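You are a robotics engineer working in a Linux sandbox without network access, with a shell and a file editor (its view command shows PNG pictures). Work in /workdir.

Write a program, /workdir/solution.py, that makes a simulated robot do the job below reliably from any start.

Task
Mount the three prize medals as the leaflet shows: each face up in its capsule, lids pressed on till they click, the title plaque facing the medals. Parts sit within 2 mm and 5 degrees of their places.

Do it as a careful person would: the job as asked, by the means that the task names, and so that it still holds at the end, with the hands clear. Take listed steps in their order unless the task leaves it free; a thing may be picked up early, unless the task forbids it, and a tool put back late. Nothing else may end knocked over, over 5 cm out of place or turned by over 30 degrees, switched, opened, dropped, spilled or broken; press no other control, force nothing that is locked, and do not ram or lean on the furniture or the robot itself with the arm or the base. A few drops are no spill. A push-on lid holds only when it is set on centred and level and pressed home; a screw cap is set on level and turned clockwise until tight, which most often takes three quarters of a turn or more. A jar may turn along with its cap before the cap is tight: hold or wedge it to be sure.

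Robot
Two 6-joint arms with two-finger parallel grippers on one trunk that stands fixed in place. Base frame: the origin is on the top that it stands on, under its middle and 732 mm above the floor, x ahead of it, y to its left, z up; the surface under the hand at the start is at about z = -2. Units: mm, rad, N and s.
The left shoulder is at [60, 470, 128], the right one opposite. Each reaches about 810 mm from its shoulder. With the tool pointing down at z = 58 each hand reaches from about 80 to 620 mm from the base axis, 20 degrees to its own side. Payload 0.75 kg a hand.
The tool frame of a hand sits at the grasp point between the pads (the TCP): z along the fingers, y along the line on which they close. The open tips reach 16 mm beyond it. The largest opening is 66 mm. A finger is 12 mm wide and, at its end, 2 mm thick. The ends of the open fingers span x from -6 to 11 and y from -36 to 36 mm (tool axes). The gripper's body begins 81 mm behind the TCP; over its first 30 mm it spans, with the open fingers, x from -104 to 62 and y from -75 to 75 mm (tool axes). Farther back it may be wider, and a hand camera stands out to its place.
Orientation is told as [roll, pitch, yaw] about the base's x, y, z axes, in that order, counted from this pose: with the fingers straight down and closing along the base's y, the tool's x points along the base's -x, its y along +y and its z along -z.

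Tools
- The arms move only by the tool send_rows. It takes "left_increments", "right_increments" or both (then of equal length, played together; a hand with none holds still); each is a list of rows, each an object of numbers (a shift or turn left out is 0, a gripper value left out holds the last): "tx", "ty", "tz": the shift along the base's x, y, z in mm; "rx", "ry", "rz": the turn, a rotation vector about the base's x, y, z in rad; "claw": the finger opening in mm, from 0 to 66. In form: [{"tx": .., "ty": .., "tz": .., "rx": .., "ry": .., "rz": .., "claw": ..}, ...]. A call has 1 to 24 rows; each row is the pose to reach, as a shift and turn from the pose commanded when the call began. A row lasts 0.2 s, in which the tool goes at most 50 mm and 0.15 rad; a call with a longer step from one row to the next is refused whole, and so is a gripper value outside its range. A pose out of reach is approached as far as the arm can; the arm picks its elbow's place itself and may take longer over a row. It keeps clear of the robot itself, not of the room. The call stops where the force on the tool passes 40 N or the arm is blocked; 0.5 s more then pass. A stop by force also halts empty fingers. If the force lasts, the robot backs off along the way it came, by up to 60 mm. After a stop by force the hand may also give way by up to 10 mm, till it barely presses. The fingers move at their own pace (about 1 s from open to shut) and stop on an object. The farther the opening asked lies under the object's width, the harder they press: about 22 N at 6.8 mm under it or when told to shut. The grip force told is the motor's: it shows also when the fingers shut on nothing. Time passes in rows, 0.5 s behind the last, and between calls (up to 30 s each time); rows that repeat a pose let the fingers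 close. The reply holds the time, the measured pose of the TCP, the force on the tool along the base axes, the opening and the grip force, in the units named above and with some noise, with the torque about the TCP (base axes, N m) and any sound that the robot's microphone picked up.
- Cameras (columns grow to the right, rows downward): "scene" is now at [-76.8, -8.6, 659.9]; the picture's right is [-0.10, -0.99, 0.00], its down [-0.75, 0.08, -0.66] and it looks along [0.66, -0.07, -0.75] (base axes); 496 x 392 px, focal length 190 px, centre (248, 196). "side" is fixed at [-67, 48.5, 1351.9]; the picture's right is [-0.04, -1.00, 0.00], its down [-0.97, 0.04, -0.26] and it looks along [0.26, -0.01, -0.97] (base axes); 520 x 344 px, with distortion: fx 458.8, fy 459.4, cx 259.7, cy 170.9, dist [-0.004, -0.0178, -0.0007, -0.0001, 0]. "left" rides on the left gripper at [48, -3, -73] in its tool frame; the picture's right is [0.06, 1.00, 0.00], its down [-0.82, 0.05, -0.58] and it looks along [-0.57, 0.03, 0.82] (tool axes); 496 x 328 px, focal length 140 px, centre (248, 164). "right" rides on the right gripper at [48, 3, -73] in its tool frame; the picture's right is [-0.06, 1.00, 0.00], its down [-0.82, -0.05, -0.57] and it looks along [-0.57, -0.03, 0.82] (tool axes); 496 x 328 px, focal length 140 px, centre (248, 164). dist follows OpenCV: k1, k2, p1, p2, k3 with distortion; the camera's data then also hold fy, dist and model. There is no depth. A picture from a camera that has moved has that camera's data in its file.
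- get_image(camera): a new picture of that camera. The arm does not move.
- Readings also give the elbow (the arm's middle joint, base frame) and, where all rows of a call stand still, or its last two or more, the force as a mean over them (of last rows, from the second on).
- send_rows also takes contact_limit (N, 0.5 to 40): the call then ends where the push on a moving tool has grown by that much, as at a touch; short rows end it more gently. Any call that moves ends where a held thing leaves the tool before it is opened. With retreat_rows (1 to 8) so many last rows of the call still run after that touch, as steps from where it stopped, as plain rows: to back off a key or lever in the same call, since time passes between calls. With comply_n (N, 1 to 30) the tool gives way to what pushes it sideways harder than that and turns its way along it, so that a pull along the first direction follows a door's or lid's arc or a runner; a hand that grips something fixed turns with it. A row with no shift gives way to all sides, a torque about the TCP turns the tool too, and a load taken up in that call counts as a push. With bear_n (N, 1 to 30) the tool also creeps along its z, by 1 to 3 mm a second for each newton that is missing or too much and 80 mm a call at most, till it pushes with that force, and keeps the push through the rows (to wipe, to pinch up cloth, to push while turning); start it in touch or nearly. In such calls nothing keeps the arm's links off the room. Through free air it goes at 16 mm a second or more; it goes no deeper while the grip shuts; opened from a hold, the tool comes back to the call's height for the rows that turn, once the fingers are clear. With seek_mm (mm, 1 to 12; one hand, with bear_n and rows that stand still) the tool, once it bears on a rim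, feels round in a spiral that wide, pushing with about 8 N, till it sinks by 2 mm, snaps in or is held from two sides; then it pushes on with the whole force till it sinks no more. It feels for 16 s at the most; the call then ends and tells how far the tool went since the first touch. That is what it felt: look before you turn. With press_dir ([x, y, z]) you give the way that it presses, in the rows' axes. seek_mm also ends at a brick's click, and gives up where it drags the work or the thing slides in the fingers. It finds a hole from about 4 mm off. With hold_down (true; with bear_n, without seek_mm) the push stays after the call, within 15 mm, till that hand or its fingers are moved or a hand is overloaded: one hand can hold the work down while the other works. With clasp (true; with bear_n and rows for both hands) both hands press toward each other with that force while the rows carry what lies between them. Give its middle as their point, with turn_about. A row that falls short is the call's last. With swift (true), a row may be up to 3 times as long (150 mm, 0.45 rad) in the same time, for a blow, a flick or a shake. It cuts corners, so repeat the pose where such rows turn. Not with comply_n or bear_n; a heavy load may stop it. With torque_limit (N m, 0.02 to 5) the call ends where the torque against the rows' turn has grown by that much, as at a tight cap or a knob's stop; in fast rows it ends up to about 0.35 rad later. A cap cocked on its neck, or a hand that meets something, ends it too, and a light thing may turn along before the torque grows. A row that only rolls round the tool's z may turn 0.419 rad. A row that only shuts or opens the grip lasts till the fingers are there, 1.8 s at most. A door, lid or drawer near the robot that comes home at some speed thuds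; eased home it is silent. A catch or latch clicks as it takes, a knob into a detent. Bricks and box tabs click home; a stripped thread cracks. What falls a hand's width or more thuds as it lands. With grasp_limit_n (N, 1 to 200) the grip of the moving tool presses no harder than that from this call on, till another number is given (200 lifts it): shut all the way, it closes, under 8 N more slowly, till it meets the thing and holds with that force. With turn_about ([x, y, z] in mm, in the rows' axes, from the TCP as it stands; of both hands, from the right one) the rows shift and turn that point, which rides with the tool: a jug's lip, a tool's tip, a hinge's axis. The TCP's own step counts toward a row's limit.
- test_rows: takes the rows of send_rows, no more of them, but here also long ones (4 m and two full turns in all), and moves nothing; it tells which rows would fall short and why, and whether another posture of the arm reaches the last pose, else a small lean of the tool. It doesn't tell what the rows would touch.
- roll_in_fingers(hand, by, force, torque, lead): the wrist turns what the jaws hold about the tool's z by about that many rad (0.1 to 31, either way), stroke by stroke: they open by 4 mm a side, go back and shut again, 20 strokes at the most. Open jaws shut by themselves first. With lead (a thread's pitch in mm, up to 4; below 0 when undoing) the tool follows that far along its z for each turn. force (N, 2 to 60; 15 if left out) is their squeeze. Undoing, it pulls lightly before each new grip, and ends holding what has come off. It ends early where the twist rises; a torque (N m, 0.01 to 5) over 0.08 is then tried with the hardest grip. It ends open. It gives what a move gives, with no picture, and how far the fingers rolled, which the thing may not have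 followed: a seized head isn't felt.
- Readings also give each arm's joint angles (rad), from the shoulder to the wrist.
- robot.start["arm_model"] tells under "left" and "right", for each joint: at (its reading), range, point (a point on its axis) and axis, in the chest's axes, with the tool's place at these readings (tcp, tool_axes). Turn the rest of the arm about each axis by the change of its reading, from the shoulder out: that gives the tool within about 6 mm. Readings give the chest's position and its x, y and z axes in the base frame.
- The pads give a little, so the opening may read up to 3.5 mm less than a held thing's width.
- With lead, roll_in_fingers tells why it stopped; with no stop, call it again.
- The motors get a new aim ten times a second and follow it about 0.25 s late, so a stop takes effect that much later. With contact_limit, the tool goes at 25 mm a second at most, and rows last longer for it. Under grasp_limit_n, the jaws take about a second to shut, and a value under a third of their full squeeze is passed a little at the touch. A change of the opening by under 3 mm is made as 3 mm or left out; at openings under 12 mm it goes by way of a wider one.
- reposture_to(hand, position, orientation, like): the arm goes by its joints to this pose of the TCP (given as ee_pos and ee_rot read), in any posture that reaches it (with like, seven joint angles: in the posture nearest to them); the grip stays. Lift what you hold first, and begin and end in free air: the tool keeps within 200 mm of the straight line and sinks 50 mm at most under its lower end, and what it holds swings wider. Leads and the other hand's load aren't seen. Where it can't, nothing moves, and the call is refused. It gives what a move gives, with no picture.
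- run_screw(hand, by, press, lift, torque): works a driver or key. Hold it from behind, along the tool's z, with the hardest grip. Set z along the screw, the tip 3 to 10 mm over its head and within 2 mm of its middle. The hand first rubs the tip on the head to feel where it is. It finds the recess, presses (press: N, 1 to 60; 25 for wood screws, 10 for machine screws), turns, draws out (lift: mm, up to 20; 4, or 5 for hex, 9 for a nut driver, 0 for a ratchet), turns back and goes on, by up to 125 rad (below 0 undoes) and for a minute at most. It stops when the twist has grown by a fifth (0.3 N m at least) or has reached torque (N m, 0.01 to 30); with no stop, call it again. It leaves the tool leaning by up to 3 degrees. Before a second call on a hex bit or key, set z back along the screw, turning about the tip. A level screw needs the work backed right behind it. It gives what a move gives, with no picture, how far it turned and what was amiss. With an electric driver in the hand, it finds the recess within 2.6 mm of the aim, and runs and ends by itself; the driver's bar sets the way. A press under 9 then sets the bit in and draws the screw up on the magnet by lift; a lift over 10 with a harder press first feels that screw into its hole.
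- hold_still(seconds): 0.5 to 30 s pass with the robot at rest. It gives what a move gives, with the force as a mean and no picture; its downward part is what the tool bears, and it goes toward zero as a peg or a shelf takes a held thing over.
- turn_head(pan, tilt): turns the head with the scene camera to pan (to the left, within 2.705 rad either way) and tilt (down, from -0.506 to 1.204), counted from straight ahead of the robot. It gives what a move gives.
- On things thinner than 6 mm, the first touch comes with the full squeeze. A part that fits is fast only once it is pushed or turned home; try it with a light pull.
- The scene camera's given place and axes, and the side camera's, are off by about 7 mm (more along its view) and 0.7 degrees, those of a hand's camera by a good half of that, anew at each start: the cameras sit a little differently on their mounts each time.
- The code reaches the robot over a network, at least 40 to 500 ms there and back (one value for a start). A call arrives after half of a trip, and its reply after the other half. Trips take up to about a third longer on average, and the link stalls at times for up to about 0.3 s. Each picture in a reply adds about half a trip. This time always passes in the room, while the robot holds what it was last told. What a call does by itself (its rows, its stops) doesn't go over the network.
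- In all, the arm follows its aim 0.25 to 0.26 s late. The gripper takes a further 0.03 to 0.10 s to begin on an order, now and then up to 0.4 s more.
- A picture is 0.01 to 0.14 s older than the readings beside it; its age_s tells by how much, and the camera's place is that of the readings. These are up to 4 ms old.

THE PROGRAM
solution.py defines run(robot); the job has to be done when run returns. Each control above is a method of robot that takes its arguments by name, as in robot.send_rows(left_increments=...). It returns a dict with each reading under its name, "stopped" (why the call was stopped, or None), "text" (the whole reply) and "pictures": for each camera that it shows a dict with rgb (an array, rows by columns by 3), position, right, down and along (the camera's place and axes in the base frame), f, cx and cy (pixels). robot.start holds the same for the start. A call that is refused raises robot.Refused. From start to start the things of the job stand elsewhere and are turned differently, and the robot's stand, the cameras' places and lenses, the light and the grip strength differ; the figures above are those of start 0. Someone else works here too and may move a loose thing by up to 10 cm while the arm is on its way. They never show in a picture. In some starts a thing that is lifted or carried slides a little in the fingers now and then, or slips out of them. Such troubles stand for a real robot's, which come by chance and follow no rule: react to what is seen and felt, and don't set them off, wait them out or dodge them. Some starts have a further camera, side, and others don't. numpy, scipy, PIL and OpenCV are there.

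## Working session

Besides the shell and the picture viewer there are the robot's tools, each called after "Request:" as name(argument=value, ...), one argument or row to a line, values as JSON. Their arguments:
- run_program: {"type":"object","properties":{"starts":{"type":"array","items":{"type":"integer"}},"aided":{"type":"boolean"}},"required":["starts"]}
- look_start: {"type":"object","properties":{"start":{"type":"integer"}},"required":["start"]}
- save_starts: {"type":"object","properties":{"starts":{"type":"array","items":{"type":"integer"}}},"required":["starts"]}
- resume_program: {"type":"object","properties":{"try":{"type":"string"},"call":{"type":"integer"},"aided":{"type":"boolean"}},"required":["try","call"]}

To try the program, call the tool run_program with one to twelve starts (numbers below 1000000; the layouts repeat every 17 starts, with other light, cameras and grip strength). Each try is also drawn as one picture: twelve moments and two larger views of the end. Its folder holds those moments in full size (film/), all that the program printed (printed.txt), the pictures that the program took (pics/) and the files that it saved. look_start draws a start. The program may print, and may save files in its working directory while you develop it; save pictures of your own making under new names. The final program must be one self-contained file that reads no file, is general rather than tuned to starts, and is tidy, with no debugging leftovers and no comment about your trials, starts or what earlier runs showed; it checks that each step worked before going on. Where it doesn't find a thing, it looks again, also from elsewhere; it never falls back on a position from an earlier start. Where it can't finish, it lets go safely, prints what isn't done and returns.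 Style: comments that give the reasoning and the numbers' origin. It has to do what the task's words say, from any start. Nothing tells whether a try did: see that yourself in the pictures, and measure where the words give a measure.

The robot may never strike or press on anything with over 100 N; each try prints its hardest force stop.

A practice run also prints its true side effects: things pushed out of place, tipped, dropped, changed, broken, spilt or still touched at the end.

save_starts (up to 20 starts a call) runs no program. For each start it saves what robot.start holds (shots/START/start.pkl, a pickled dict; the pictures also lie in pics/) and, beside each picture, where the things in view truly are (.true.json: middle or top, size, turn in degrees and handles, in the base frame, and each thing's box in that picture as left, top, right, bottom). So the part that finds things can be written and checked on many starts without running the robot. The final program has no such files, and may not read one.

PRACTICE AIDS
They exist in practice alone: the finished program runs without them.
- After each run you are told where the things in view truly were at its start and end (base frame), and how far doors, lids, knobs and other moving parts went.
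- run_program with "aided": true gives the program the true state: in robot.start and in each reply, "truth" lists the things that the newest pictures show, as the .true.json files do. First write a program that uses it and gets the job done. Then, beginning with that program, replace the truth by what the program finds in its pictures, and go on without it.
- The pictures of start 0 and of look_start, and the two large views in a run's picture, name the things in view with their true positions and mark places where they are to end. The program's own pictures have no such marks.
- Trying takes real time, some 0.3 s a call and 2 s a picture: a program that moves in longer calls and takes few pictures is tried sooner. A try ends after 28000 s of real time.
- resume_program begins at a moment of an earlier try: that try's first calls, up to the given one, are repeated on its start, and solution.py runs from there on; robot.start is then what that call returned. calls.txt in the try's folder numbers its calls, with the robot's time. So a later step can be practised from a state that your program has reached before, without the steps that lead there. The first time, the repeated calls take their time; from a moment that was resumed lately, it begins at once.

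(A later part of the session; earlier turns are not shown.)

```bash
cd /workdir && cat p4_job.py | head -420
```

```text
class Job:
    """The leaflet's steps: cups into the sockets, medals into the cups, lids on, plaque into the slot."""

    # How far the fingertips reach down a part's side. On a medal they must leave
    # enough of its 5 mm free for it to enter the cup before they meet the rim.
    OVERLAP = {"cup": 7.0, "lid": 5.0, "medal": 3.2, "capsule": 6.5, "plaque": 12.0}
    # As a part enters its seat: by how many mm one edge leads the middle, and keeps off the wall.
    SLANT = {"cup": 2.5, "lid": 2.5, "medal": 2.5, "capsule": 2.8, "plaque": 5.0}
    CLEAR = {"cup": 1.3, "lid": -1.3, "medal": 1.2, "capsule": 1.3, "plaque": 4.0}
    FLIP_LEANS = (0.6, -0.45)  # rad, either way: the gripper's body stays 30 mm over the tips
    GRIP = 12  # N: gentle on the thin capsules; the metal parts get the full squeeze
    TRAVEL_Z = 72.0  # empty fingertips clear the stand's load (48 mm) here
    # What stands round the board, kept clear of with a margin: x and y range, height.
    NEIGHBOURS = (((210, 500, 223, 465), 70), ((300, 500, 223, 465), 115), ((210, 500, -445, -285), 120),
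                  ((-50, 130, 490, 700), 160), ((-50, 130, -700, -490), 160))
    # Parts in plain view score 0.25 to 0.38. Chance matches stay under 0.26 in a few views and
    # under 0.18 in many. When nothing better turns up, a weaker match is worth a close look.
    STRONG, FAIR, WEAK = 0.26, 0.18, 0.11

    def __init__(self, robot):
        self.robot = robot
        self.arms = [Arm(robot, "left"), Arm(robot, "right")]
        self.parts = [Medal(size) if kind == "medal" else Disc(kind, size)
                      for kind in ("cup", "medal", "lid", "capsule") for size in ("large", "small", "medium")]
        self.parts.append(Plaque())
        self.clicks = 0

    def of_kind(self, kind, part):
        return next(other for other in self.parts if (other.kind, other.size) == (kind, part.size))

    def known(self, *ignored):
        return [part for part in self.parts if part.pose is not None and part not in ignored]

    # ---- Seeing ----

    def look(self, arm):
        view = arm.picture()
        if arm.part:
            arm.part.pose = arm.tool(view.q) @ arm.held
        arm.locate(view, [part.hull(part.pose) for part in self.known()])
        return view

    def calibrate(self):
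        """Find the stand, learn each arm's errors from views of it, and find the parts in the same views."""
        for arm in self.arms:
            arm.sync(arm.rest)
            arm.parked = True
        for pan, slope in ((None, None), (0.0, 0.85), (0.2, 0.95), (-0.2, 0.75)):
            if pan is not None:
                self.robot.turn_head(pan=pan, tilt=slope)
            stand, share = find_stand(View(self.robot.get_image(camera="scene")["pictures"]["scene"]))
            note('stand', share)  #D
            if share > 0.5:
                break
        else:
            raise Trouble("the stand is not to be seen")
        survey = []
        for arm in self.arms:
            arm.base, views = inv(stand), []
            self.call(arm)
            for x, y, z, yaw in ((-45, 190, 170, 0), (30, 110, 90, -0.8), (40, 100, 80, 0.4),
                                 (55, 210, 170, 0), (150, 215, 170, 0)):
                arm.move(hand((x, arm.sign * y, z), arm.sign * yaw), claw=66)
                views.append(arm.picture())
            arm.fit_mount(views)
            for view in views + views[:1]:
                arm.locate(view)
            note(arm.side, arm.state[:6] * 57.3, arm.state[16:19], [v.info for v in views])  #D
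            if sum(view.located for view in views) < 3:
                raise Trouble("the hand's camera does not find the stand")
            survey, stand = survey + views, inv(arm.frame(arm.state))
        for v in survey: keep('survey', v)  #D
        self.find(survey, [part for part in self.parts if part.kind != "capsule"], self.FAIR)

    def support(self, points):
        """The height of what a part would come to lie on."""
        tops = [np.where(part.distance(points - part.pose[:3, 3]) < 0, part.pose[2, 3] + part.height, TABLE_Z)
                for part in self.known() if part.seated]
        return np.max(tops + [ground(points)], 0)

    def vacant(self, part, places):
        """Whether the part could be at each place: beside the known parts, or on one but off its middle."""
        room = 0.6 * part.width / 2 + 2
        apart = [np.where(places[:, 2] > other.pose[2, 3] + 4, norm(places[:, :2] - other.pose[:2, 3], axis=1) > 5,
                          other.distance(apply(inv(other.pose), places)) > room) for other in self.known(part)]
        return np.all(apart + [np.ones(len(places))], 0)

    def screened(self, view, part):
        """The view without the mounted cups, if a cup or lid is sought: their rims look like its own."""
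        view = copy.deepcopy(view)
        for other in self.known(part):
            if part.kind in ("cup", "lid") and other.kind in ("cup", "capsule") and other.seated:
                view.hide(view.project(other.hull(other.pose)), 1)
        return view

    def candidates(self, part, views):
        """The four best matches of a part as (value, part, fit). Places where it was sought in vain count less."""
        poses, views = part.resting(self.support), [self.screened(view, part) for view in views]
        scores = part.match(views, poses) * self.vacant(part, poses[:, :3, 3])
        for _ in range(4):
            guess = poses[scores.argmax()]
            near = sorted((view for view in views if view.sees(view.project(part.hull(guess))).mean() > 0.35),
                          key=lambda view: norm(view.camera[:3, 3] - guess[:3, 3]))[:3]
            if near:
                fit = part.fit(near, guess, (4, 4, *part.LOOSE), (3, 2, 2))
                doubt = 0.03 * sum(norm(place[:2] - guess[:2, 3]) < 12 for place in part.missed_at)
                if tilt(guess) == 0 and tilt(fit.pose) < 0.08 and abs(fit.x[2]) < 3:  # flat on what is under it
                    fit.pose = level(np.r_[fit.pose[:2, 3], guess[2, 3]], heading(fit.pose))
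                if fit.share > 0.4:
                    yield scores.max() + fit.strength - doubt, part, fit
            scores[norm(poses[:, :2, 3] - guess[:2, 3], axis=1) < 20] = 0

    def find(self, views, parts, least):
        """Give the missing parts their poses. Their rings are much alike, so the best matches choose first."""
        while parts:
            matches = [match for part in parts for match in self.candidates(part, views)]
            for value, part, fit in sorted(matches, key=lambda match: -match[0]):
                if part.pose is None and value > least and self.vacant(part, fit.pose[None, :3, 3])[0]:
                    part.pose = fit.pose
                    note('found', part.name, value, fit.share, *versus(self, part))  #D
            missing = [part for part in parts if part.pose is None]
            parts = missing if len(missing) < len(parts) else []

    def search(self, part):
        """Look for a missing part from where the hand is, from above, then from lower down and farther out."""
        views, part.fell, part.face_down = [], False, None
        for spots in ((), ((-140, 130, 170), (-45, 190, 170), (55, 210, 170), (150, 215, 170)),
                      ((-90, 120, 120), (20, 80, 120), (110, 110, 120),
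                       (150, 280, 130), (40, 300, 130), (-60, 290, 130))):
            for arm in sorted(self.arms, key=lambda arm: arm.parked)[:2 if spots else 1]:
                self.call(arm)
                arm.rise(self.TRAVEL_Z)
                for tool in [hand((x, arm.sign * y, z), 0) for x, y, z in spots] or [shifted(arm.tool(), 10 * UP)]:
                    if self.effort(arm, tool, 66, []) < 6 and arm.keeps_clear(tool):
                        arm.move(tool, claw=66)
                        views.append(self.look(arm))
                        keep('search', views[-1])  #D
                missing = [other for other in self.parts
                           if other is part or other.pose is None and not other.seated and other.kind != "capsule"]
                self.find(views, missing, self.FAIR if len(views) > 5 else self.STRONG)
                if part.pose is not None:
                    return
        if part.handled and part.kind != "cup":  # in its own seat it hardly shows, so that is felt for once more
            part.pose, part.fell, part.handled = level(self.seat(part)[0]), True, False
            return
        self.find(views, [part], self.WEAK)
        if part.pose is None:
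            raise Hopeless("it is not to be found")

    def measure(self, part, views, spread, reaches):
        """Refit a part at rest. One that lies flat has the height of what it lies on."""
        views = [self.screened(view, part) for view in views]
        fit = part.fit(views, part.pose, (spread, spread, *part.LOOSE), reaches)
        x, y, z = fit.pose[:3, 3]
        support = min((TABLE_Z, 0.0, PEG_Z, FLOOR_Z, FELT_Z), key=lambda height: abs(height - z))
        note('  free fit', fit.pose[:3, 3], tilt(fit.pose) * 57.3, fit.share)  #D
        if tilt(fit.pose) < 0.08 and abs(support - z) < 2.2:
            guess = level((x, y, support), heading(fit.pose))
            fit = part.fit(views, guess, (1.5, 1.5, 0.3, 0.003, 0.003, part.LOOSE[3]), (2, 2))
        note('  measure', fit.share, fit.hits, *versus(self, part, fit.pose), views[-1].info)  #D
        keep('measure', views[-1], rim(part, fit.pose, views[-1]), name=part.name, fit=fit.pose)  #D
        if fit.share < 0.4:
            part.missed_at.append(part.pose[:3, 3])
            part.pose = None
            raise Trouble("it is not where it was")
        part.pose = fit.pose

    def check_hold(self, arm):
        """The pads give, so a held part reads up to 3.5 mm narrower than it is."""
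        if not arm.part.width - 3.6 < arm.width < arm.part.width + 1.5:
            raise Trouble("it is not in the fingers")

    def measure_held(self, arm):
        """Refit the part in the fingers."""
        self.check_hold(arm)
        part, view = arm.part, self.screened(self.look(arm), arm.part)
        pivot = UP * (part.height - self.OVERLAP[part.kind] / 2)
        placed = part.in_fingers(view, view.tool @ arm.held, arm.grip_yaw, pivot)
        before = arm.held  #D
        if placed is not None:
            arm.held = inv(view.tool) @ placed
        part.pose = view.tool @ arm.held
        note('  held', arm.held[:3, 3], 'd', gap(before, arm.held)[[0, 2, 4]] * (1, 1, 57.3), placed is not None, *versus(self, part), view.info)  #D
        keep('held', view, rim(part, part.pose, view))  #D

    # ---- Planning ----

    def relief(self, points, ignored, room=5):
        """The height of whatever lies under the points, with some room round the parts."""
        heights = [ground(points)] + [np.where(inside(box, points), top, TABLE_Z) for box, top in self.NEIGHBOURS]
        # The leaflet leans back by 20 degrees. Its foot is 185 mm or more behind the stand, and behind the parts.
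        foot = max([185] + [part.hull(part.pose)[:, 0].max() for part in self.known() if part.pose[1, 3] < 245])
        heights.append(np.where(abs(points[:, 1] + 30) < 255, (points[:, 0] - foot) / 0.364 + TABLE_Z, TABLE_Z))
        for part in self.known(*ignored):
            beside = part.distance(apply(inv(part.pose), np.c_[points[:, :2], np.full(len(points), part.pose[2, 3])]))
            rack = 7 * (part.kind == "plaque" and not part.seated)
            beside -= part.height * np.sin(tilt(part.pose)) + rack
            heights.append(np.where(beside < room, part.hull(part.pose)[:, 2].max(), TABLE_Z))
        return np.max(heights, 0)

    def free(self, place, part):
        """Whether there is room for a part and the open fingers at a place."""
        around = np.vstack([ring(16) * share * (part.radius + 15) for share in (0.3, 0.65, 1)])
        return self.relief(place + around, [part]).max() <= place[2]

    def effort(self, arm, tool, opening, ignored):
        """How awkward a pose of the hand is; 1 is as bad as one more handing over."""
        try:
            q = arm.joints(tool)
        except Trouble:
            return np.inf
        fingers = [(x, side * (opening / 2 + y), z) for side in (1, -1) for x, y, z in
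                   ((-1.5, 0, 15.5), (8, 0, 15.5), (-1.5, 2.3, 15.5), (8, 2.3, 15.5), (3, 4, 11), (-4, 6.5, 5),
                    (10, 6.5, 5), (-11, 2, -10), (14, 14, -10), (-15, 25, -40), (15, 25, -40),
                    (-20, 42, -60), (0, 42, -60), (20, 42, -60))]
        body = [(x, side * y, -75) for side in (1, -1) for x, y in
                ((-110, 28), (-70, 28), (68, 22), (28, 80), (0, 80), (-28, 80))]
        points = apply(tool, fingers + body)
        # The hand comes down some millimetres off its aim, so near misses count too, the nearer the more.
        scatter, weights = np.vstack([(0, 0, 0), ring(8) * 2, ring(8) * 4.5]), np.repeat((2, 0.4, 0.2), (1, 8, 8))
        heights = self.relief((points + scatter[:, None]).reshape(-1, 3), ignored, 0).reshape(len(scatter), -1)
        clashes = np.maximum((heights + 0.8 - points[:, 2]).max(1), 0)
        mast = max(45 - norm((points - arm.frame(arm.state)[:3, 3])[:, :2], axis=1).min(), 0)  # on the base's origin
        stretch = max(1.3 - q[2], 0) / 0.45  # with the elbow straighter than 0.85 rad the tool rests millimetres off
        lock = max(0.45 - q[4], 0) / 0.2  # with the wrist straight, its two rolls have one axis
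        return (np.minimum(clashes, 1) @ weights + clashes[0] / 2 + mast / 5 + stretch ** 2 + lock ** 2
                + (tilt(tool @ pose(DOWN)) / 0.6) ** 2 + (q[5] / 2.5) ** 2)

    def opening(self, arm, part, grasp):
        """The effort of a grasp and the fingers' opening for it: wide where there is room."""
        return min((self.effort(arm, part.pose @ grasp, opening, [part]) + extra, opening)
                   for opening, extra in ((np.clip(part.width + 14, 30, 66), 0), (part.width + 7, 0.6)))

    def grasp(self, part, yaw, lean):
        """The tool's pose in the part's frame. It leans about the middle of what the pads cover.

        A medal is so thin that this has to be near the tips' lower corner, or that would meet the board.
        """
        half, corner = self.OVERLAP[part.kind] / 2, np.clip(4.5 * lean, -2.7, 2.7) * (part.kind == "medal")
        return hand((0, 0, part.height - half), yaw, lean) @ pose(position=(-corner, 0, half))

    def seat(self, part):
        """Where a part belongs, and the height at which it enters there."""
        if part.kind == "plaque":
            return np.r_[SLOT, FLOOR_Z], SLOT_Z
        if part.kind in ("cup", "capsule"):
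            return np.r_[SOCKETS[part.size], FLOOR_Z], FELT_Z
        cup = self.of_kind("cup", part)
        return np.r_[cup.pose[:2, 3], FLOOR_Z + FOAM], FLOOR_Z + cup.height

    def entry(self, part, yaw, spin):
        """The part's pose as it meets its seat, and the way to slide it then.

        The parts have only 0.6 mm to spare all round, less than the arm's scatter. So
        the edge nearest the robot goes in first, well clear of the wall, and is slid
        to the wall before the rest follows. A lid's edge is outside its cup's wall.
        """
        seat, mouth = self.seat(part)
        ahead = turn((spin + yaw) * UP)[:, 0]
        clear = ahead * self.CLEAR[part.kind]
        rotation = turn(np.cross(ahead, UP) * self.SLANT[part.kind] / part.radius) @ turn(spin * UP)
        return pose(rotation, np.r_[seat[:2], mouth + self.SLANT[part.kind]] + clear), -2 * clear

    def best_entry(self, arm, part, grasp, yaw):
        """The least effort of setting a part into its seat, with the yaw and spin for that entry.

        Medals and plaque keep their turn. The plaque may go in with either end first.
        """
        facing = arm.bearing(self.seat(part)[0]) - yaw
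        ways = {"medal": [(yaw, 0.0)], "plaque": [(yaw, 0.0), (yaw + np.pi, 0.0)]}.get(
            part.kind, [(yaw, facing + spin) for spin in (0, -0.5, 0.5)])
        ignored = [other for other in self.parts if other.size == part.size]
        tools = [shifted(self.entry(part, *way)[0], -5 * UP) @ grasp for way in ways]
        return min((self.effort(arm, tool, part.width + 6, ignored), *way) for tool, way in zip(tools, ways))

    def best_sweep(self, arm, medal):
        """The least effort of drawing a medal over the board's near edge, with the tool's first and last pose."""
        options = [(np.inf, None, None)]
        height = 0.87 * medal.radius + TABLE_Z / 2  # leaning by 60 degrees, it reaches half way down the board's side
        for y in range(-270, 271, 20):
            places = [np.array([BOARD[0] + x, y, 0]) for x in (-medal.radius - 5, medal.radius + 15)]
            if all(self.free(place, medal) for place in places):
                tools = [hand(place + height * UP, 0, self.FLIP_LEANS[1]) for place in places]
                effort = max(self.effort(arm, tool, medal.width + 6, [medal]) for tool in tools)
                options.append((effort + abs(y) / 200, *tools))
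        return min(options, key=lambda option: option[0])

    def plan(self, part, failed):
        """Choose arm, yaw and lean of the grasp, unlike the failed ones, and whether it goes straight to the seat."""
        options = []
        detour = {"medal": 7.0 if part.face_down else 4.0, "plaque": np.inf}.get(part.kind, 1.0)
        if tilt(part.pose) < 0.05 and norm(part.pose[:2, 3] - (-128, 0)) < 110:
            detour += 3  # it lies where both arms reach it already
        leans = (-0.25, 0.0, 0.12, 0.25, 0.37)
        if part.face_down or tilt(part.pose) > 0.2 or part.pose[0, 3] > 142:  # there leaflet and machines are near
            leans += (-0.5, 0.5, 0.6, 0.8, 1.0, 1.15)
        for arm in self.arms:
            bearing = arm.bearing(part.pose[:3, 3]) - heading(part.pose)
            yaws = bearing + np.arange(-7, 8) * 0.25 if isinstance(part, Disc) else [-arm.sign * np.pi / 2]
            for lean in leans:
                onward = None
                if part.face_down:
                    onward = self.best_sweep(arm, part)[0] if lean == self.FLIP_LEANS[0] else np.inf
                for yaw in yaws:
                    grasp = self.grasp(part, yaw, lean)
                    cost = self.opening(arm, part, grasp)[0]
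                    if cost == np.inf:
                        continue
                    cost += sum(other is arm and norm(gap(tool, part.pose @ grasp)[3:]) < 0.3 for other, tool in failed)
                    if onward is None or part.kind == "medal" and not part.face_down:
                        onward = self.best_entry(arm, part, grasp, yaw)[0]
                    options += [(cost + onward + (lean / 0.45) ** 2, arm, yaw, lean, True),
                                (cost + detour + 0.2 + (lean / 0.9) ** 2, arm, yaw, lean, False)]
        for cost, arm, yaw, lean, direct in sorted(options, key=lambda option: option[0]):
            if cost < 25 and arm.keeps_clear(part.pose @ self.grasp(part, yaw, lean)):
                note('PLAN', part.name, cost, arm.side, 'yaw', (yaw + heading(part.pose)) * 57.3, 'lean', lean, 'direct', direct)  #D
                return arm, yaw, lean, direct
        raise Hopeless("neither hand can take it")

    # ---- Handling ----

    def call(self, arm):
        """Only one arm is over the board at a time."""
        for other in self.arms:
            if other is not arm:
                other.park()

    def pick(self, arm, part, yaw, lean):
        grasp, planned = self.grasp(part, yaw, lean), part.pose
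        self.call(arm)
        arm.rise(self.TRAVEL_Z)
        target = part.pose @ grasp
        arm.move(shifted(target, (self.TRAVEL_Z - apply(target, TIPS)[2]) * UP), claw=66)
        first = self.look(arm)
        self.measure(part, [first], 4, (8, 4, 2, 2))
        over = self.OVERLAP[part.kind] + 4  # the tips are 4 mm over the part here
        arm.move(shifted(part.pose @ grasp, (over + 8) * UP), claw=self.opening(arm, part, grasp)[1], speed=22)
        arm.trim[:] = 0
        arm.settle(shifted(part.pose @ grasp, over * UP), 8, 1.0)
        grazing = lean > 0.7  # the closest view tells most, unless the hand leans so far that it shows the part edge on
        self.measure(part, [first] * grazing + [self.look(arm)], 2, (6, 4, 2, 2))
        change = gap(planned, part.pose)
        if norm(change[:3]) > 12 or norm(change[3:]) > 0.25:
            raise Trouble("it lies otherwise than planned")
        depth = 0.6 if part.kind == "medal" else 1.2
        for attempt in range(8):
            arm.settle(part.pose @ grasp, over + 4, 0.6)
            view = self.screened(self.look(arm), part)
            fit = part.fit([view], part.pose, (1.5, 1.5, 0.3, 0.005, 0.005, part.LOOSE[3] / 3), (3, 2, 2))
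            if not grazing:
                if fit.share < 0.4:
                    raise Trouble("it does not show between the fingers")
                part.pose = fit.pose
            error = apply(inv(part.pose) @ view.tool, TIPS) - apply(grasp, TIPS)
            note('  pre', fit.x[:3], fit.share, 'err', error, 'miss', arm.miss * 1e3, 'trim', arm.trim * 1e3)  #D
            keep('pre', view, rim(part, part.pose, view))  #D
            if error[2] > 1 and arm.force[2] > 6.5:  # friction alone reads up to 4 N after a descent
                raise Trouble("a finger lands on something")
            slack = 1 + attempt / 6
            if abs(error[2]) < depth * slack and norm(error[:2]) < 1.5 * slack:
                break
        else:
            raise Trouble("the hand does not come to rest round it")
        arm.part, arm.held, arm.grip_yaw, part.handled = part, inv(grasp), yaw, True
        arm.grip(0, 200 if part.kind in ("medal", "plaque") else self.GRIP)
        note('  grip', arm.width, 'jump', gap(view.tool, arm.tool())[:3])  #D
        free = gap(arm.held, inv(arm.tool()) @ part.pose) * (1, 0, 1, 0, 1, 0)  # the pads set the other three
        arm.held = pose(turn(free[3:]) @ arm.held[:3, :3], arm.held[:3, 3] + free[:3])
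        self.check_hold(arm)
        arm.move(shifted(arm.tool(), 25 * UP), speed=12)
        self.measure_held(arm)

    def carry(self, arm, target):
        """To 14 mm over the target, and no higher on the way than needed: a part that slips falls less far."""
        part, start = arm.part, arm.tool()
        hulls = [part.hull(tool @ arm.held) for tool in (start, target)]
        sweep = np.vstack([hulls[0] + (hulls[1] - hulls[0]) * share for share in np.linspace(0, 1, 60)])
        height = self.relief(sweep, [part]).max() + 12
        lifts = [max(height - hull[:, 2].min(), least) for hull, least in zip(hulls, (0, 14))]
        arm.move(shifted(start, lifts[0] * UP), shifted(target, lifts[1] * UP), shifted(target, 14 * UP), speed=24)
        self.measure_held(arm)

    def release(self, arm):
        """Open a little, with the weight off the tips, and leave straight up."""
        part = arm.part
        arm.grip(min(66, part.width + 6), ease=0.5)
        arm.part = None
        self.touched()
        arm.move(shifted(arm.tool(), 14 * UP), speed=8)
        arm.move(shifted(arm.tool(), max(self.TRAVEL_Z - apply(arm.tool(), TIPS)[2], 15) * UP), claw=66)

    def put_down(self, arm):
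        """Lay the part before the board, where both arms reach it. Metal shows only on the board, so it goes there."""
        part = arm.part
        other = self.arms[arm is self.arms[0]]
        axis = arm.held[:3, 2]
        lean = np.clip(np.arctan2(-axis[0], -axis[2]), -0.15, 0.45)
        options, metal = [], part.kind in ("medal", "plaque")
        places = [(-128, y, TABLE_Z) for y in range(-100, 101, 25)]
        places += [(x, y, 0) for x in range(-20, 131, 30) for y in range(-255, 256, 30) if metal]
        for place in np.array(places):
            if not self.free(place, part):
                continue
            tool = hand(place + UP * part.height, arm.bearing(place), lean)
            onward = self.effort(other, hand(place + UP * part.height, other.bearing(place), 0.1), 66, [part])
            cost = self.effort(arm, tool, 66, [part]) + min(onward, 5) + abs(place[1]) / 1000
            options.append((cost + 10 * (metal and place[2] < 0), tool, place[2]))
        if not options:
            raise Trouble("there is no room to put it down")
        _, target, floor = min(options, key=lambda option: option[0])

        def clearance(tool):
            return part.hull(tool @ arm.held)[:, 2].min() - floor

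        self.carry(arm, shifted(target, -clearance(target) * UP))
        arm.move(shifted(target, (4 - clearance(target)) * UP), speed=12)
        self.measure_held(arm)
        arm.sink(clearance(arm.tool()) + 1.5)
```

```bash
cd /workdir && sed -n 421,800p p4_job.py
```

```text
        placed = arm.tool() @ arm.held
        self.release(arm)
        part.pose = level(np.r_[placed[:2, 3], floor], heading(placed))
        self.measure(part, [self.look(arm)], 4, (8, 4, 2, 2))

    def turn_over(self, arm):
        """Turn the held medal by 60 degrees with the wrist, and by the rest between the pads.

        For that it is drawn onto the board so low that its lower edge catches on the board's side.
        """
        medal = arm.part
        effort, start, end = self.best_sweep(arm, medal)
        if effort > 10:
            raise Trouble("there is no room to turn it over")
        self.carry(arm, start)
        arm.grip(0, 6)
        arm.move(start, speed=8)
        note('  flip', apply(arm.tool(), TIPS), arm.width, 'F', arm.force); keep('flip', self.look(arm)); note('  ', *versus(self, medal))  #D
        arm.move(end, speed=5)
        note('  flip', apply(arm.tool(), TIPS), arm.width, 'F', arm.force); keep('flip', self.look(arm)); note('  ', *versus(self, medal))  #D
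        self.release(arm)
        medal.pose, medal.flips = None, medal.flips + 1

    def hover(self, arm, goal, held, height, limits=(0.8, 0.8, 0.06, 9)):
        """Bring a pose that rides on the hand to rest over the goal, so that sinking takes it there.

        limits are the errors in x, y, lean and yaw that will do. Returns the way left down.
        """
        arm.trim[:] = 0
        for attempt in range(9):
            line = arm.sink_line(goal[:3, 3])
            arm.settle(shifted(goal, -height * line) @ inv(held), 8, max(0.8 / (attempt + 1), 0.25))
            view = self.look(arm)
            error = gap(goal, view.tool @ held)
            left = error[2]
            error[:3] += line * left
            if arm.part: keep('hover', view, rim(arm.part, view.tool @ held, view)); note('  hover', error[:2], left, error[3:] * 57.3, *versus(self, arm.part, view.tool @ held), view.info)  #D
            miss = norm(error[[0, 1, 3, 4, 5]] / np.repeat(limits, (1, 1, 2, 1)))
            if miss < 1 + attempt / 10 and abs(left - height) < 3:
                return left
        raise Trouble("the hand does not come to rest over the seat")

    def insert(self, arm):
        """Set the held part into its seat and let go of it."""
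        part = arm.part
        seat, mouth = self.seat(part)
        # The plaque is measured beside the slot, which has its colour. Across the slot, no slant helps it.
        beside, limits = ((25, 0, 0), (0.4, 2.0, 0.04, 0.012)) if part.kind == "plaque" else (0, (0.8, 0.8, 0.06, 9))
        # What the pictures cannot tell is tried out: each new attempt aims a little to another side.
        for aside, back in ((0, 0), (0.6, 0), (-0.6, 0), (0, -0.4), (0, 0.4), (1.2, 0), (-1.2, 0)):
            _, yaw, spin = self.best_entry(arm, part, inv(arm.held), arm.grip_yaw)
            self.carry(arm, shifted(self.entry(part, yaw, spin)[0], beside) @ inv(arm.held))
            _, yaw, spin = self.best_entry(arm, part, inv(arm.held), arm.grip_yaw)  # now that it is measured anew
            goal, slide = self.entry(part, yaw, spin)
            arm.move(shifted(goal, 12 * UP) @ inv(arm.held), speed=15)
            aim = shifted(goal, aside * np.cross(UP, unit(slide)) + back * slide)
            left = self.hover(arm, aim, arm.held, 3, limits)
            if part.kind == "medal":  # it drops the last bit, for the tips must stay off the rim
                arm.sink(min(left + 4.5, arm.tips_z() - mouth - 0.4))
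                arm.slide(slide)
                expected = mouth + 1.5
            else:
                arm.sink(left + self.SLANT[part.kind] + 0.5)
                note('  bite', (arm.tool() @ arm.held)[:3, 3] - goal[:3, 3], 'F', arm.force)  #D
                arm.slide(slide)
                note('  slid', (arm.tool() @ arm.held)[:3, 3] - goal[:3, 3], 'of', slide, 'F', arm.force)  #D
                arm.sink(mouth - seat[2] + 4)
                # With one edge caught a disc gets half way. The plaque is safe once one end is in the slot.
                expected = seat[2] + (0.8 if part.kind == "plaque" else 0.35) * (mouth - seat[2])
            self.check_hold(arm)
            view = self.look(arm)
            part.pose = view.tool @ arm.held
            note('  sunk', part.pose[:3, 3] - seat, 'tips', arm.tips_z(), 'F', arm.force, *versus(self, part)); keep('sunk', view, rim(part, part.pose, view))  #D
            if part.pose[2, 3] < expected:
                self.release(arm)
                part.pose, part.fell = level(seat, spin), True
                return
            arm.move(shifted(arm.tool(), 12 * UP), speed=8)
        raise Trouble("it does not go into its seat")

    def easiest(self, point, opening, yaw=None, twist=0.0):
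        """The arm that gets its empty fingertips to a point most easily, and its tool's pose there."""
        options = []
        for arm, lean in itertools.product(self.arms, (0, 0.12, 0.25)):
            tool = hand(point, arm.bearing(point) + arm.sign * twist if yaw is None else yaw, lean)
            options.append((self.effort(arm, shifted(tool, 3 * UP), opening, self.parts) + arm.parked / 2, arm, tool))
        return min(options, key=lambda option: option[0])[1:]

    def bring(self, point, opening, yaw=None, twist=0.0, within=1.5):
        """Hold empty fingertips over a point. Returns the arm and the way left down."""
        arm, tool = self.easiest(point, opening, yaw, twist)
        self.call(arm)
        far = norm(gap(arm.tool(), tool)[:2]) > 25
        if far:
            arm.rise(self.TRAVEL_Z)
        arm.move(*[shifted(tool, (self.TRAVEL_Z - point[2]) * UP)] * int(far), shifted(tool, 18 * UP), claw=opening)
        return arm, self.hover(arm, tool @ pose(position=TIPS), pose(position=TIPS), 8, (within, within, 9, 9))

    def feel(self, part):
        """Touch the middle of a part's seat from above. Returns the arm, and by how much the top is too high."""
        top = self.seat(part)[0] + (FOAM if part.kind == "cup" else part.height) * UP
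        arm, left = self.bring(top, 14, 0.0 if part.kind == "plaque" else None)
        arm.sink(left + 5)
        self.look(arm)
        note('  touch', arm.tips_z() - top[2], 'F', arm.force, *versus(self, part))  #D
        return arm, arm.tips_z() - top[2]

    def coax(self, part):
        """Close the fingers just over the cup's rim, one way and across, so that what is caught on it drops home."""
        seat, mouth = self.seat(part)
        for twist in (np.pi / 2, 0):
            arm, left = self.bring(np.r_[seat[:2], mouth + 1.8], 66, twist=twist, within=1.0)
            arm.sink(left)
            arm.grip(part.width - 1, 5)
            arm.send([arm.command], 66, grasp_limit_n=200)
            arm.rise(55)

    def astray(self, arm, lid):
        """Whether a lid shows so far off its cup's middle that coaxing fingers would land on it."""
        arm.move(shifted(arm.tool(), (self.TRAVEL_Z - arm.tips_z()) * UP), claw=66)
        for value, _, fit in self.candidates(lid, [self.look(arm)]):
            if value > self.FAIR and 33 - lid.radius < norm(gap(lid.pose, fit.pose)[:2]) < lid.radius:
                lid.pose, lid.fell = fit.pose, False
                return True
        return False

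    def centre(self, plaque):
        """Push at the plaque from both ends, so that it drops in if one end rests on the slot's."""
        for side in (1, -1):
            # With the plaque home, the shut fingers' sloping backs touch it from 51 mm off the middle.
            arm, left = self.bring(np.array([SLOT[0], side * 85.0, 38.0]), 0, 0.0, within=2.5)
            arm.sink(left)
            arm.move(shifted(arm.tool(), (SLOT[0], side * 48.0, 38.0) - apply(arm.tool(), TIPS)), speed=4)
            arm.move(shifted(arm.tool(), (0, side * 12, 0)), speed=8)
            arm.rise(self.TRAVEL_Z)
            self.touched()
            note('  centred', *versus(self, plaque))  #D

    def read_turn(self, medal, placed):
        """By how much a medal is turned, or None if no engraving shows.

        From straight above, the polished face mirrors the black hand and hides its engraving.
        """
        scores, centre = np.zeros(360), np.r_[placed[:2, 3], 50]
        spots = [(45, 20, -0.3), (45, 80, 0), (50, 0, 0), (40, 50, 0)]  # ahead, aside and lean
        tools = {arm: [level(centre, -arm.sign * yaw) @ hand((x, arm.sign * y, 0), 0, lean)
                       for yaw in (0, 1.3) for x, y, lean in spots] for arm in self.arms}
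        efforts = {arm: [self.effort(arm, shifted(tool, -8 * UP), 66, []) for tool in tools[arm]] for arm in self.arms}
        for arm in sorted(self.arms, key=lambda arm: min(efforts[arm]) + arm.parked / 2):
            for tool, effort in zip(tools[arm], efforts[arm]):
                # A clear view scores 0.5 to 0.95 at the right turn and under 0.5 elsewhere, the plain back under 0.17.
                if scores.max() < 0.6 ** 3 and effort < 2.8 and arm.keeps_clear(tool):
                    self.call(arm)
                    arm.rise(centre[2])
                    arm.move(tool, claw=66)
                    view = self.look(arm)
                    seen = placed if medal.seated else medal.fit([view], placed, (3, 3, *medal.LOOSE), (4, 2, 2)).pose
                    one = turn_scores(view, medal, seen)  #D
                    scores += np.maximum(turn_scores(view, medal, seen), 0) ** 3
                    note('  face', arm.side, [t is tool for t in tools[arm]].index(True), (one.argmax() + 180) % 360 - 180, float(one.max()), float(np.roll(one, -one.argmax())[6:-5].max()), *versus(self, medal, seen)); keep('face', view, name=medal.name, fit=seen)  #D
        return wrap(np.radians(scores.argmax())) if scores.max() > 0.38 ** 3 else None

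    def lies_face_down(self, medal):
        """The pegs hold the medals face up. One that lies elsewhere may have turned over as it fell.

        If neither side can be read, it is left as it lay, after an even number of flips.
        """
        if not medal.handled and norm((medal.pose[:3, 3] - PEGS)[:, :2], axis=1).min() < PEG_RADIUS:
            return False
        return medal.flips < 4 and self.read_turn(medal, medal.pose) is None

    def straighten(self, capsule):
        """Grip, release and lid each turn a medal by some degrees. Turn its capsule back in the socket."""
        for _ in range(12):
            angle = self.read_turn(self.of_kind("medal", capsule), level(capsule.pose[:3, 3] + FOAM * UP))
            if angle is None:
                raise Hopeless("no engraving shows, so its medal may be face down or askew")
            if abs(angle) < np.radians(2.5):  # half of what the task allows
                return
            top = capsule.pose[:3, 3] + (capsule.height - self.OVERLAP["lid"]) * UP
            arm, left = self.bring(top, 66, 0.0, within=0.9)
            arm.sink(left)
            arm.grip(0, 6)
            note('  turn', angle * 57.3, arm.width, arm.tips_z() - top[2], *versus(self, capsule))  #D
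            arm.slide(np.zeros(3), np.clip(-angle, -0.6, 0.6))
            arm.grip(66)
            arm.rise(50, 8)
            self.touched()
            if not self.stands(capsule):
                capsule.pose = None
                raise Trouble("it has left its socket")
        raise Hopeless("its medal does not come straight")

    def stands(self, part):
        """Whether a cup or capsule stands level in its socket. Where the picture leaves a doubt, it is felt for."""
        seat = self.seat(part)[0]
        arm = min(self.arms, key=lambda arm: arm.parked)
        arm.rise(self.TRAVEL_Z)
        if norm(arm.tool()[:2, 3] - seat[:2]) > 25 or arm.width < 60:
            arm, tool = self.easiest(np.r_[seat[:2], self.TRAVEL_Z], 66)
            self.call(arm)
            arm.move(tool, claw=66)
        view = self.look(arm)
        fit = part.fit([view], level(seat), (1.5, 1.5, *part.LOOSE), (4, 2, 2))
        note('  verify', fit.share, fit.x[:3], *versus(self, part, fit.pose), view.info)  #D
        keep('verify', view, rim(part, fit.pose, view), name=part.name)  #D
        part.pose = part.fit([view], level(seat), (0.6, 0.6, 0.3, 0.002, 0.002, 0.001), (2, 2)).pose
        if fit.share > 0.5 and tilt(fit.pose) < 0.06 and norm(fit.x[:3]) < 2.2:
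            return True
        if fit.share < 0.35:
            return False
        arm, excess = self.feel(part)
        arm.rise(arm.tips_z() + 18, 10)
        return abs(excess) < 1.7

    def touched(self):
        for arm in self.arms:
            arm.allow_shift()

    def press(self, arm):
        """Press on the lid under the fingertips, harder and harder, till it clicks."""
        touch = arm.q
        for force in range(6, 40, 4):
            if self.clicked() or norm(arm.force) > 32:  # the robot itself stops at 40 N
                break
            arm.push(touch, force)
            note('  press', force, arm.force)  #D
        arm.push(touch, 0)
        self.touched()

    def clicked(self):
        return sum(arm.clicks for arm in self.arms) > self.clicks

    def sits(self, part):
        """Whether a part sits in its seat, a lid with its click.

        Seated it feels within 1 mm of its height, caught on the rim 3 mm too high, and an empty seat 5 mm too low.
        """
        if part.kind in ("cup", "capsule"):
            if not self.stands(part):
                part.pose = None
                return False
            if part.kind == "capsule":
                self.straighten(part)
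            return True
        part.pose = level(self.seat(part)[0])
        for attempt in range(4):  # the outlines of the others merge with their seats', so they are felt for
            if attempt:
                (self.centre if part.kind == "plaque" else self.coax)(part)
            arm, excess = self.feel(part)
            home = -3 < excess < 1.7
            if home and part.kind == "lid":
                self.press(arm)
            arm.rise(arm.tips_z() + 18, 10)
            if self.clicked() if part.kind == "lid" else home:
                return True
            if excess <= -3:
                part.pose = None
                return False
            if part.kind == "lid" and not home and self.astray(arm, part):
                return False
        if home:
            raise Hopeless("it does not click")
        part.pose, part.fell = shifted(part.pose, excess * UP), False  # it is stuck there, and is taken up anew
        return False

    def recover(self):
        """Take command again after a stop. Returns the arm that still holds a part, if one does."""
        if any(arm.command is None for arm in self.arms):
            for arm in sorted(self.arms, key=lambda arm: arm.command is not None):
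                arm.regain()
        for arm in self.arms:
            if arm.part:
                part, arm.part.pose = arm.part, arm.tool() @ arm.held
                try:
                    self.check_hold(arm)
                    return arm
                except Trouble:
                    arm.part, part.fell = None, True
                    arm.rise(self.TRAVEL_Z)
                    arm.grip(66)
        return None

    def close_up(self, capsule):
        """Once its lid has clicked, the three parts are one."""
        for part in self.parts:
            if part.size == capsule.size:
                part.pose = None
        capsule.pose, capsule.fell = level(self.seat(capsule)[0]), True

    def mount(self, part):
        """Whatever goes wrong, the next round starts from where the part then is."""
        self.clicks = sum(arm.clicks for arm in self.arms)
        failed, refusals = [], 0
        for _ in range(24):
            try:
                arm = self.recover()
                if arm and refusals == 2:  # a fresh grasp may do better
                    refusals = 0
                    self.put_down(arm)
                elif arm:
                    refusals += 1
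                    (self.turn_over if part.face_down else self.insert)(arm)
                elif part.pose is None:
                    self.search(part)
                elif norm(part.pose[:2, 3] - self.seat(part)[0][:2]) < 12 and part.fell:
                    part.seated = self.sits(part)
                    if part.seated:
                        if part.kind == "lid":
                            self.close_up(self.of_kind("capsule", part))
                        return
                elif part.fell:
                    part.pose = None
                elif part.kind == "medal" and part.face_down is None:
                    part.face_down = self.lies_face_down(part)
                else:
                    arm, yaw, lean, direct = self.plan(part, failed)
                    failed.append((arm, part.pose @ self.grasp(part, yaw, lean)))
                    self.pick(arm, part, yaw, lean)
                    failed, refusals = [], 0
                    if not direct:
                        self.put_down(arm)
            except (Trouble, self.robot.Refused) as trouble:
                note('TROUBLE', part.name, repr(trouble))  #D
                continue
        raise Hopeless("every try has failed")

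    def let_go(self):
        """Empty the hands safely and take them clear."""
        for _ in range(3):
            try:
                arm = self.recover()
                if arm:
                    self.put_down(arm)
                for arm in self.arms:
                    arm.park()
                return
            except (Trouble, self.robot.Refused):
                continue

    def attempt(self, part):
        """Mount a part. If that fails, the rest of the job is still worth doing."""
        try:
            self.mount(part)
        except Hopeless as reason:
            note('HOPELESS', part.name, repr(reason))  #D
            print(f"{part.name}: {reason}")
            self.let_go()

    def mount_all(self):
        for index, part in enumerate(self.parts):
            if all(other.seated for other in self.parts[:index] if other.size == part.size):
                self.attempt(part)
        for part in self.parts:  # the later steps may have disturbed a capsule
            if part.kind == "capsule" and part.seated and not self.stands(part):
                part.pose, part.seated = None, False
                self.attempt(part)


def run(robot):
    job = Job(robot)
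    robot.job = job  #D
    try:
        job.calibrate()
        job.mount_all()
    except (Trouble, robot.Refused) as trouble:
        print("Stopped:", trouble)
    job.let_go()
    missing = [part.name for part in job.parts if not part.seated]
    print("Not done: " + ", ".join(missing) if missing else "All three medals and the plaque are mounted.")
```

```bash
cd /workdir && ls runs/032_start181; grep -nE "medium medal" runs/032_start181/notes.txt | cut -c1-200 | head -30; tail -5 runs/032_start181/printed.txt
```

```text
calls.txt
film
film.png
log.pkl
notes.txt
pics
printed.txt
solution.py
views00.pkl
views01.pkl
views02.pkl
12:24 found medium medal 0.18 0.48 at [ 241.1 -417.2  -13.4] t8.8 TRUE [109.7  94.8   8.9] t0 y0
160:392 HOPELESS medium medal Hopeless('neither hand can take it')
medium medal: neither hand can take it
Not done: medium medal, medium lid, medium capsule
```

```bash
cd /workdir && head -16 runs/032_start181/notes.txt | cut -c1-200; cat t4.py; cat x3.py
```

```text
3 stand 0.93
13 left mount 0.96 [-0.1  0.2 -1.9]
13 left [ 0.1  0.2 -0.6  0.6  0.2 -0.3] [-2.6 -1.  -0. ] [[(97, 112), (34, 58)], [(39, 91), (12, 46)], [(34, 120), (0, 35)], [(144, 187), (1, 32)], [(0, 0), (36, 45)]]
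24 right mount 0.96 [-2.8  1.   2.2]
24 right [ 0.3  0.8  0.5 -6.6 -1.4  1.4] [ 0.1 -0.6  0. ] [[(185, 193), (47, 50)], [(81, 90), (39, 39)], [(48, 52), (19, 20)], [(49, 54), (29, 31)], [(0, 0), (31, 33)]]
24 found large lid 0.32 0.96 at [ -98.2 -271.4   -4.5] t17.7 TRUE [ -97.1 -271.8   -5.9] t17
24 found small lid 0.30 0.70 at [ 115.9 -223.     0. ] t0.0 TRUE [ 116.7 -222.8   -0.1] t0
24 found medium lid 0.29 0.77 at [ -24.9 -172.2    0. ] t0.0 TRUE [ -25.1 -172.9   -0.1] t0
24 found large medal 0.28 0.72 at [110.4 -90.3   9. ] t0.0 TRUE [110.2 -89.8   8.9] t0 y0
24 found small medal 0.28 0.87 at [110.2   0.2   9. ] t0.0 TRUE [110.2  -0.3   8.9] t0 y0
24 found title plaque 0.27 0.70 at [126.9 224.7   0. ] t0.0 TRUE [132.6 215.   -0.6] t0 y0
24 found medium medal 0.18 0.48 at [ 241.1 -417.2  -13.4] t8.8 TRUE [109.7  94.8   8.9] t0 y0
43 found large cup 0.23 0.69 at [-19.2 227.6   8.8] t2.3 TRUE [-19.8 223.   -0.1] t0
43 PLAN large cup 0.03 left yaw -40.70 lean 0.00 direct True
45   free fit [-24.7 222.5  12.7] 2.60 0.99
45   measure 0.99 95 at [-24.7 222.5  12.7] t2.6 TRUE [-19.6 222.7  -0.1] t0 [(1, 1), (11, 37)]
exec(open('dev.py').read())
import time
for r in sys.argv[1:]:
    d=load(r); J=Job(Fake(d['start'])); V=[n['v'] for n in d['notes'] if n['tag']=='survey']; n=[n for n in d['notes'] if n['S'] is not None][0]
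    got=[]; note=lambda *a:got.append(a); t0=time.time()
    J.find(V,[p for p in J.parts if p.kind!='capsule'],.18)
    n0=[m for m in d['notes'] if m['tag']=='survey'][0]; n0['S']=n['S']
    print(r,'%.0fs'%(time.time()-t0),*['%s%s %.2f/%.1f'%(p.size[0],p.kind[0],[g[2] for g in got if g[1]==p.name][0],norm(p.pose[:3,3]-true_pos(n0,p,p.pose))) if p.pose is not None else 'MISSING '+p.name for p in J.parts if p.kind!='capsule'])
exec(open('dev.py').read())
d=load(sys.argv[1]); P=mkpart(sys.argv[2]); ims=[]
for m in d['notes']:
    if int(sys.argv[3])<=m['n']<=int(sys.argv[4]) and tname(P) in m['truth']:
        v=m['v']; c=apply(inv(m['S']),m['truth'][tname(P)]['centre'])
        if v.sees(v.project(c[None]))[0]:
            im=crop(v,c,[],140*50/norm(v.camera[:3,3]-c),380); cv2.putText(im,'%d %s'%(m['n'],m['tag']),(20,12),0,.4,(255,255,255)); ims.append(im)
mont(ims[:int(sys.argv[6]) if len(sys.argv)>6 else 8],sys.argv[5] if len(sys.argv)>5 else 'v/a.png',4,1)
```

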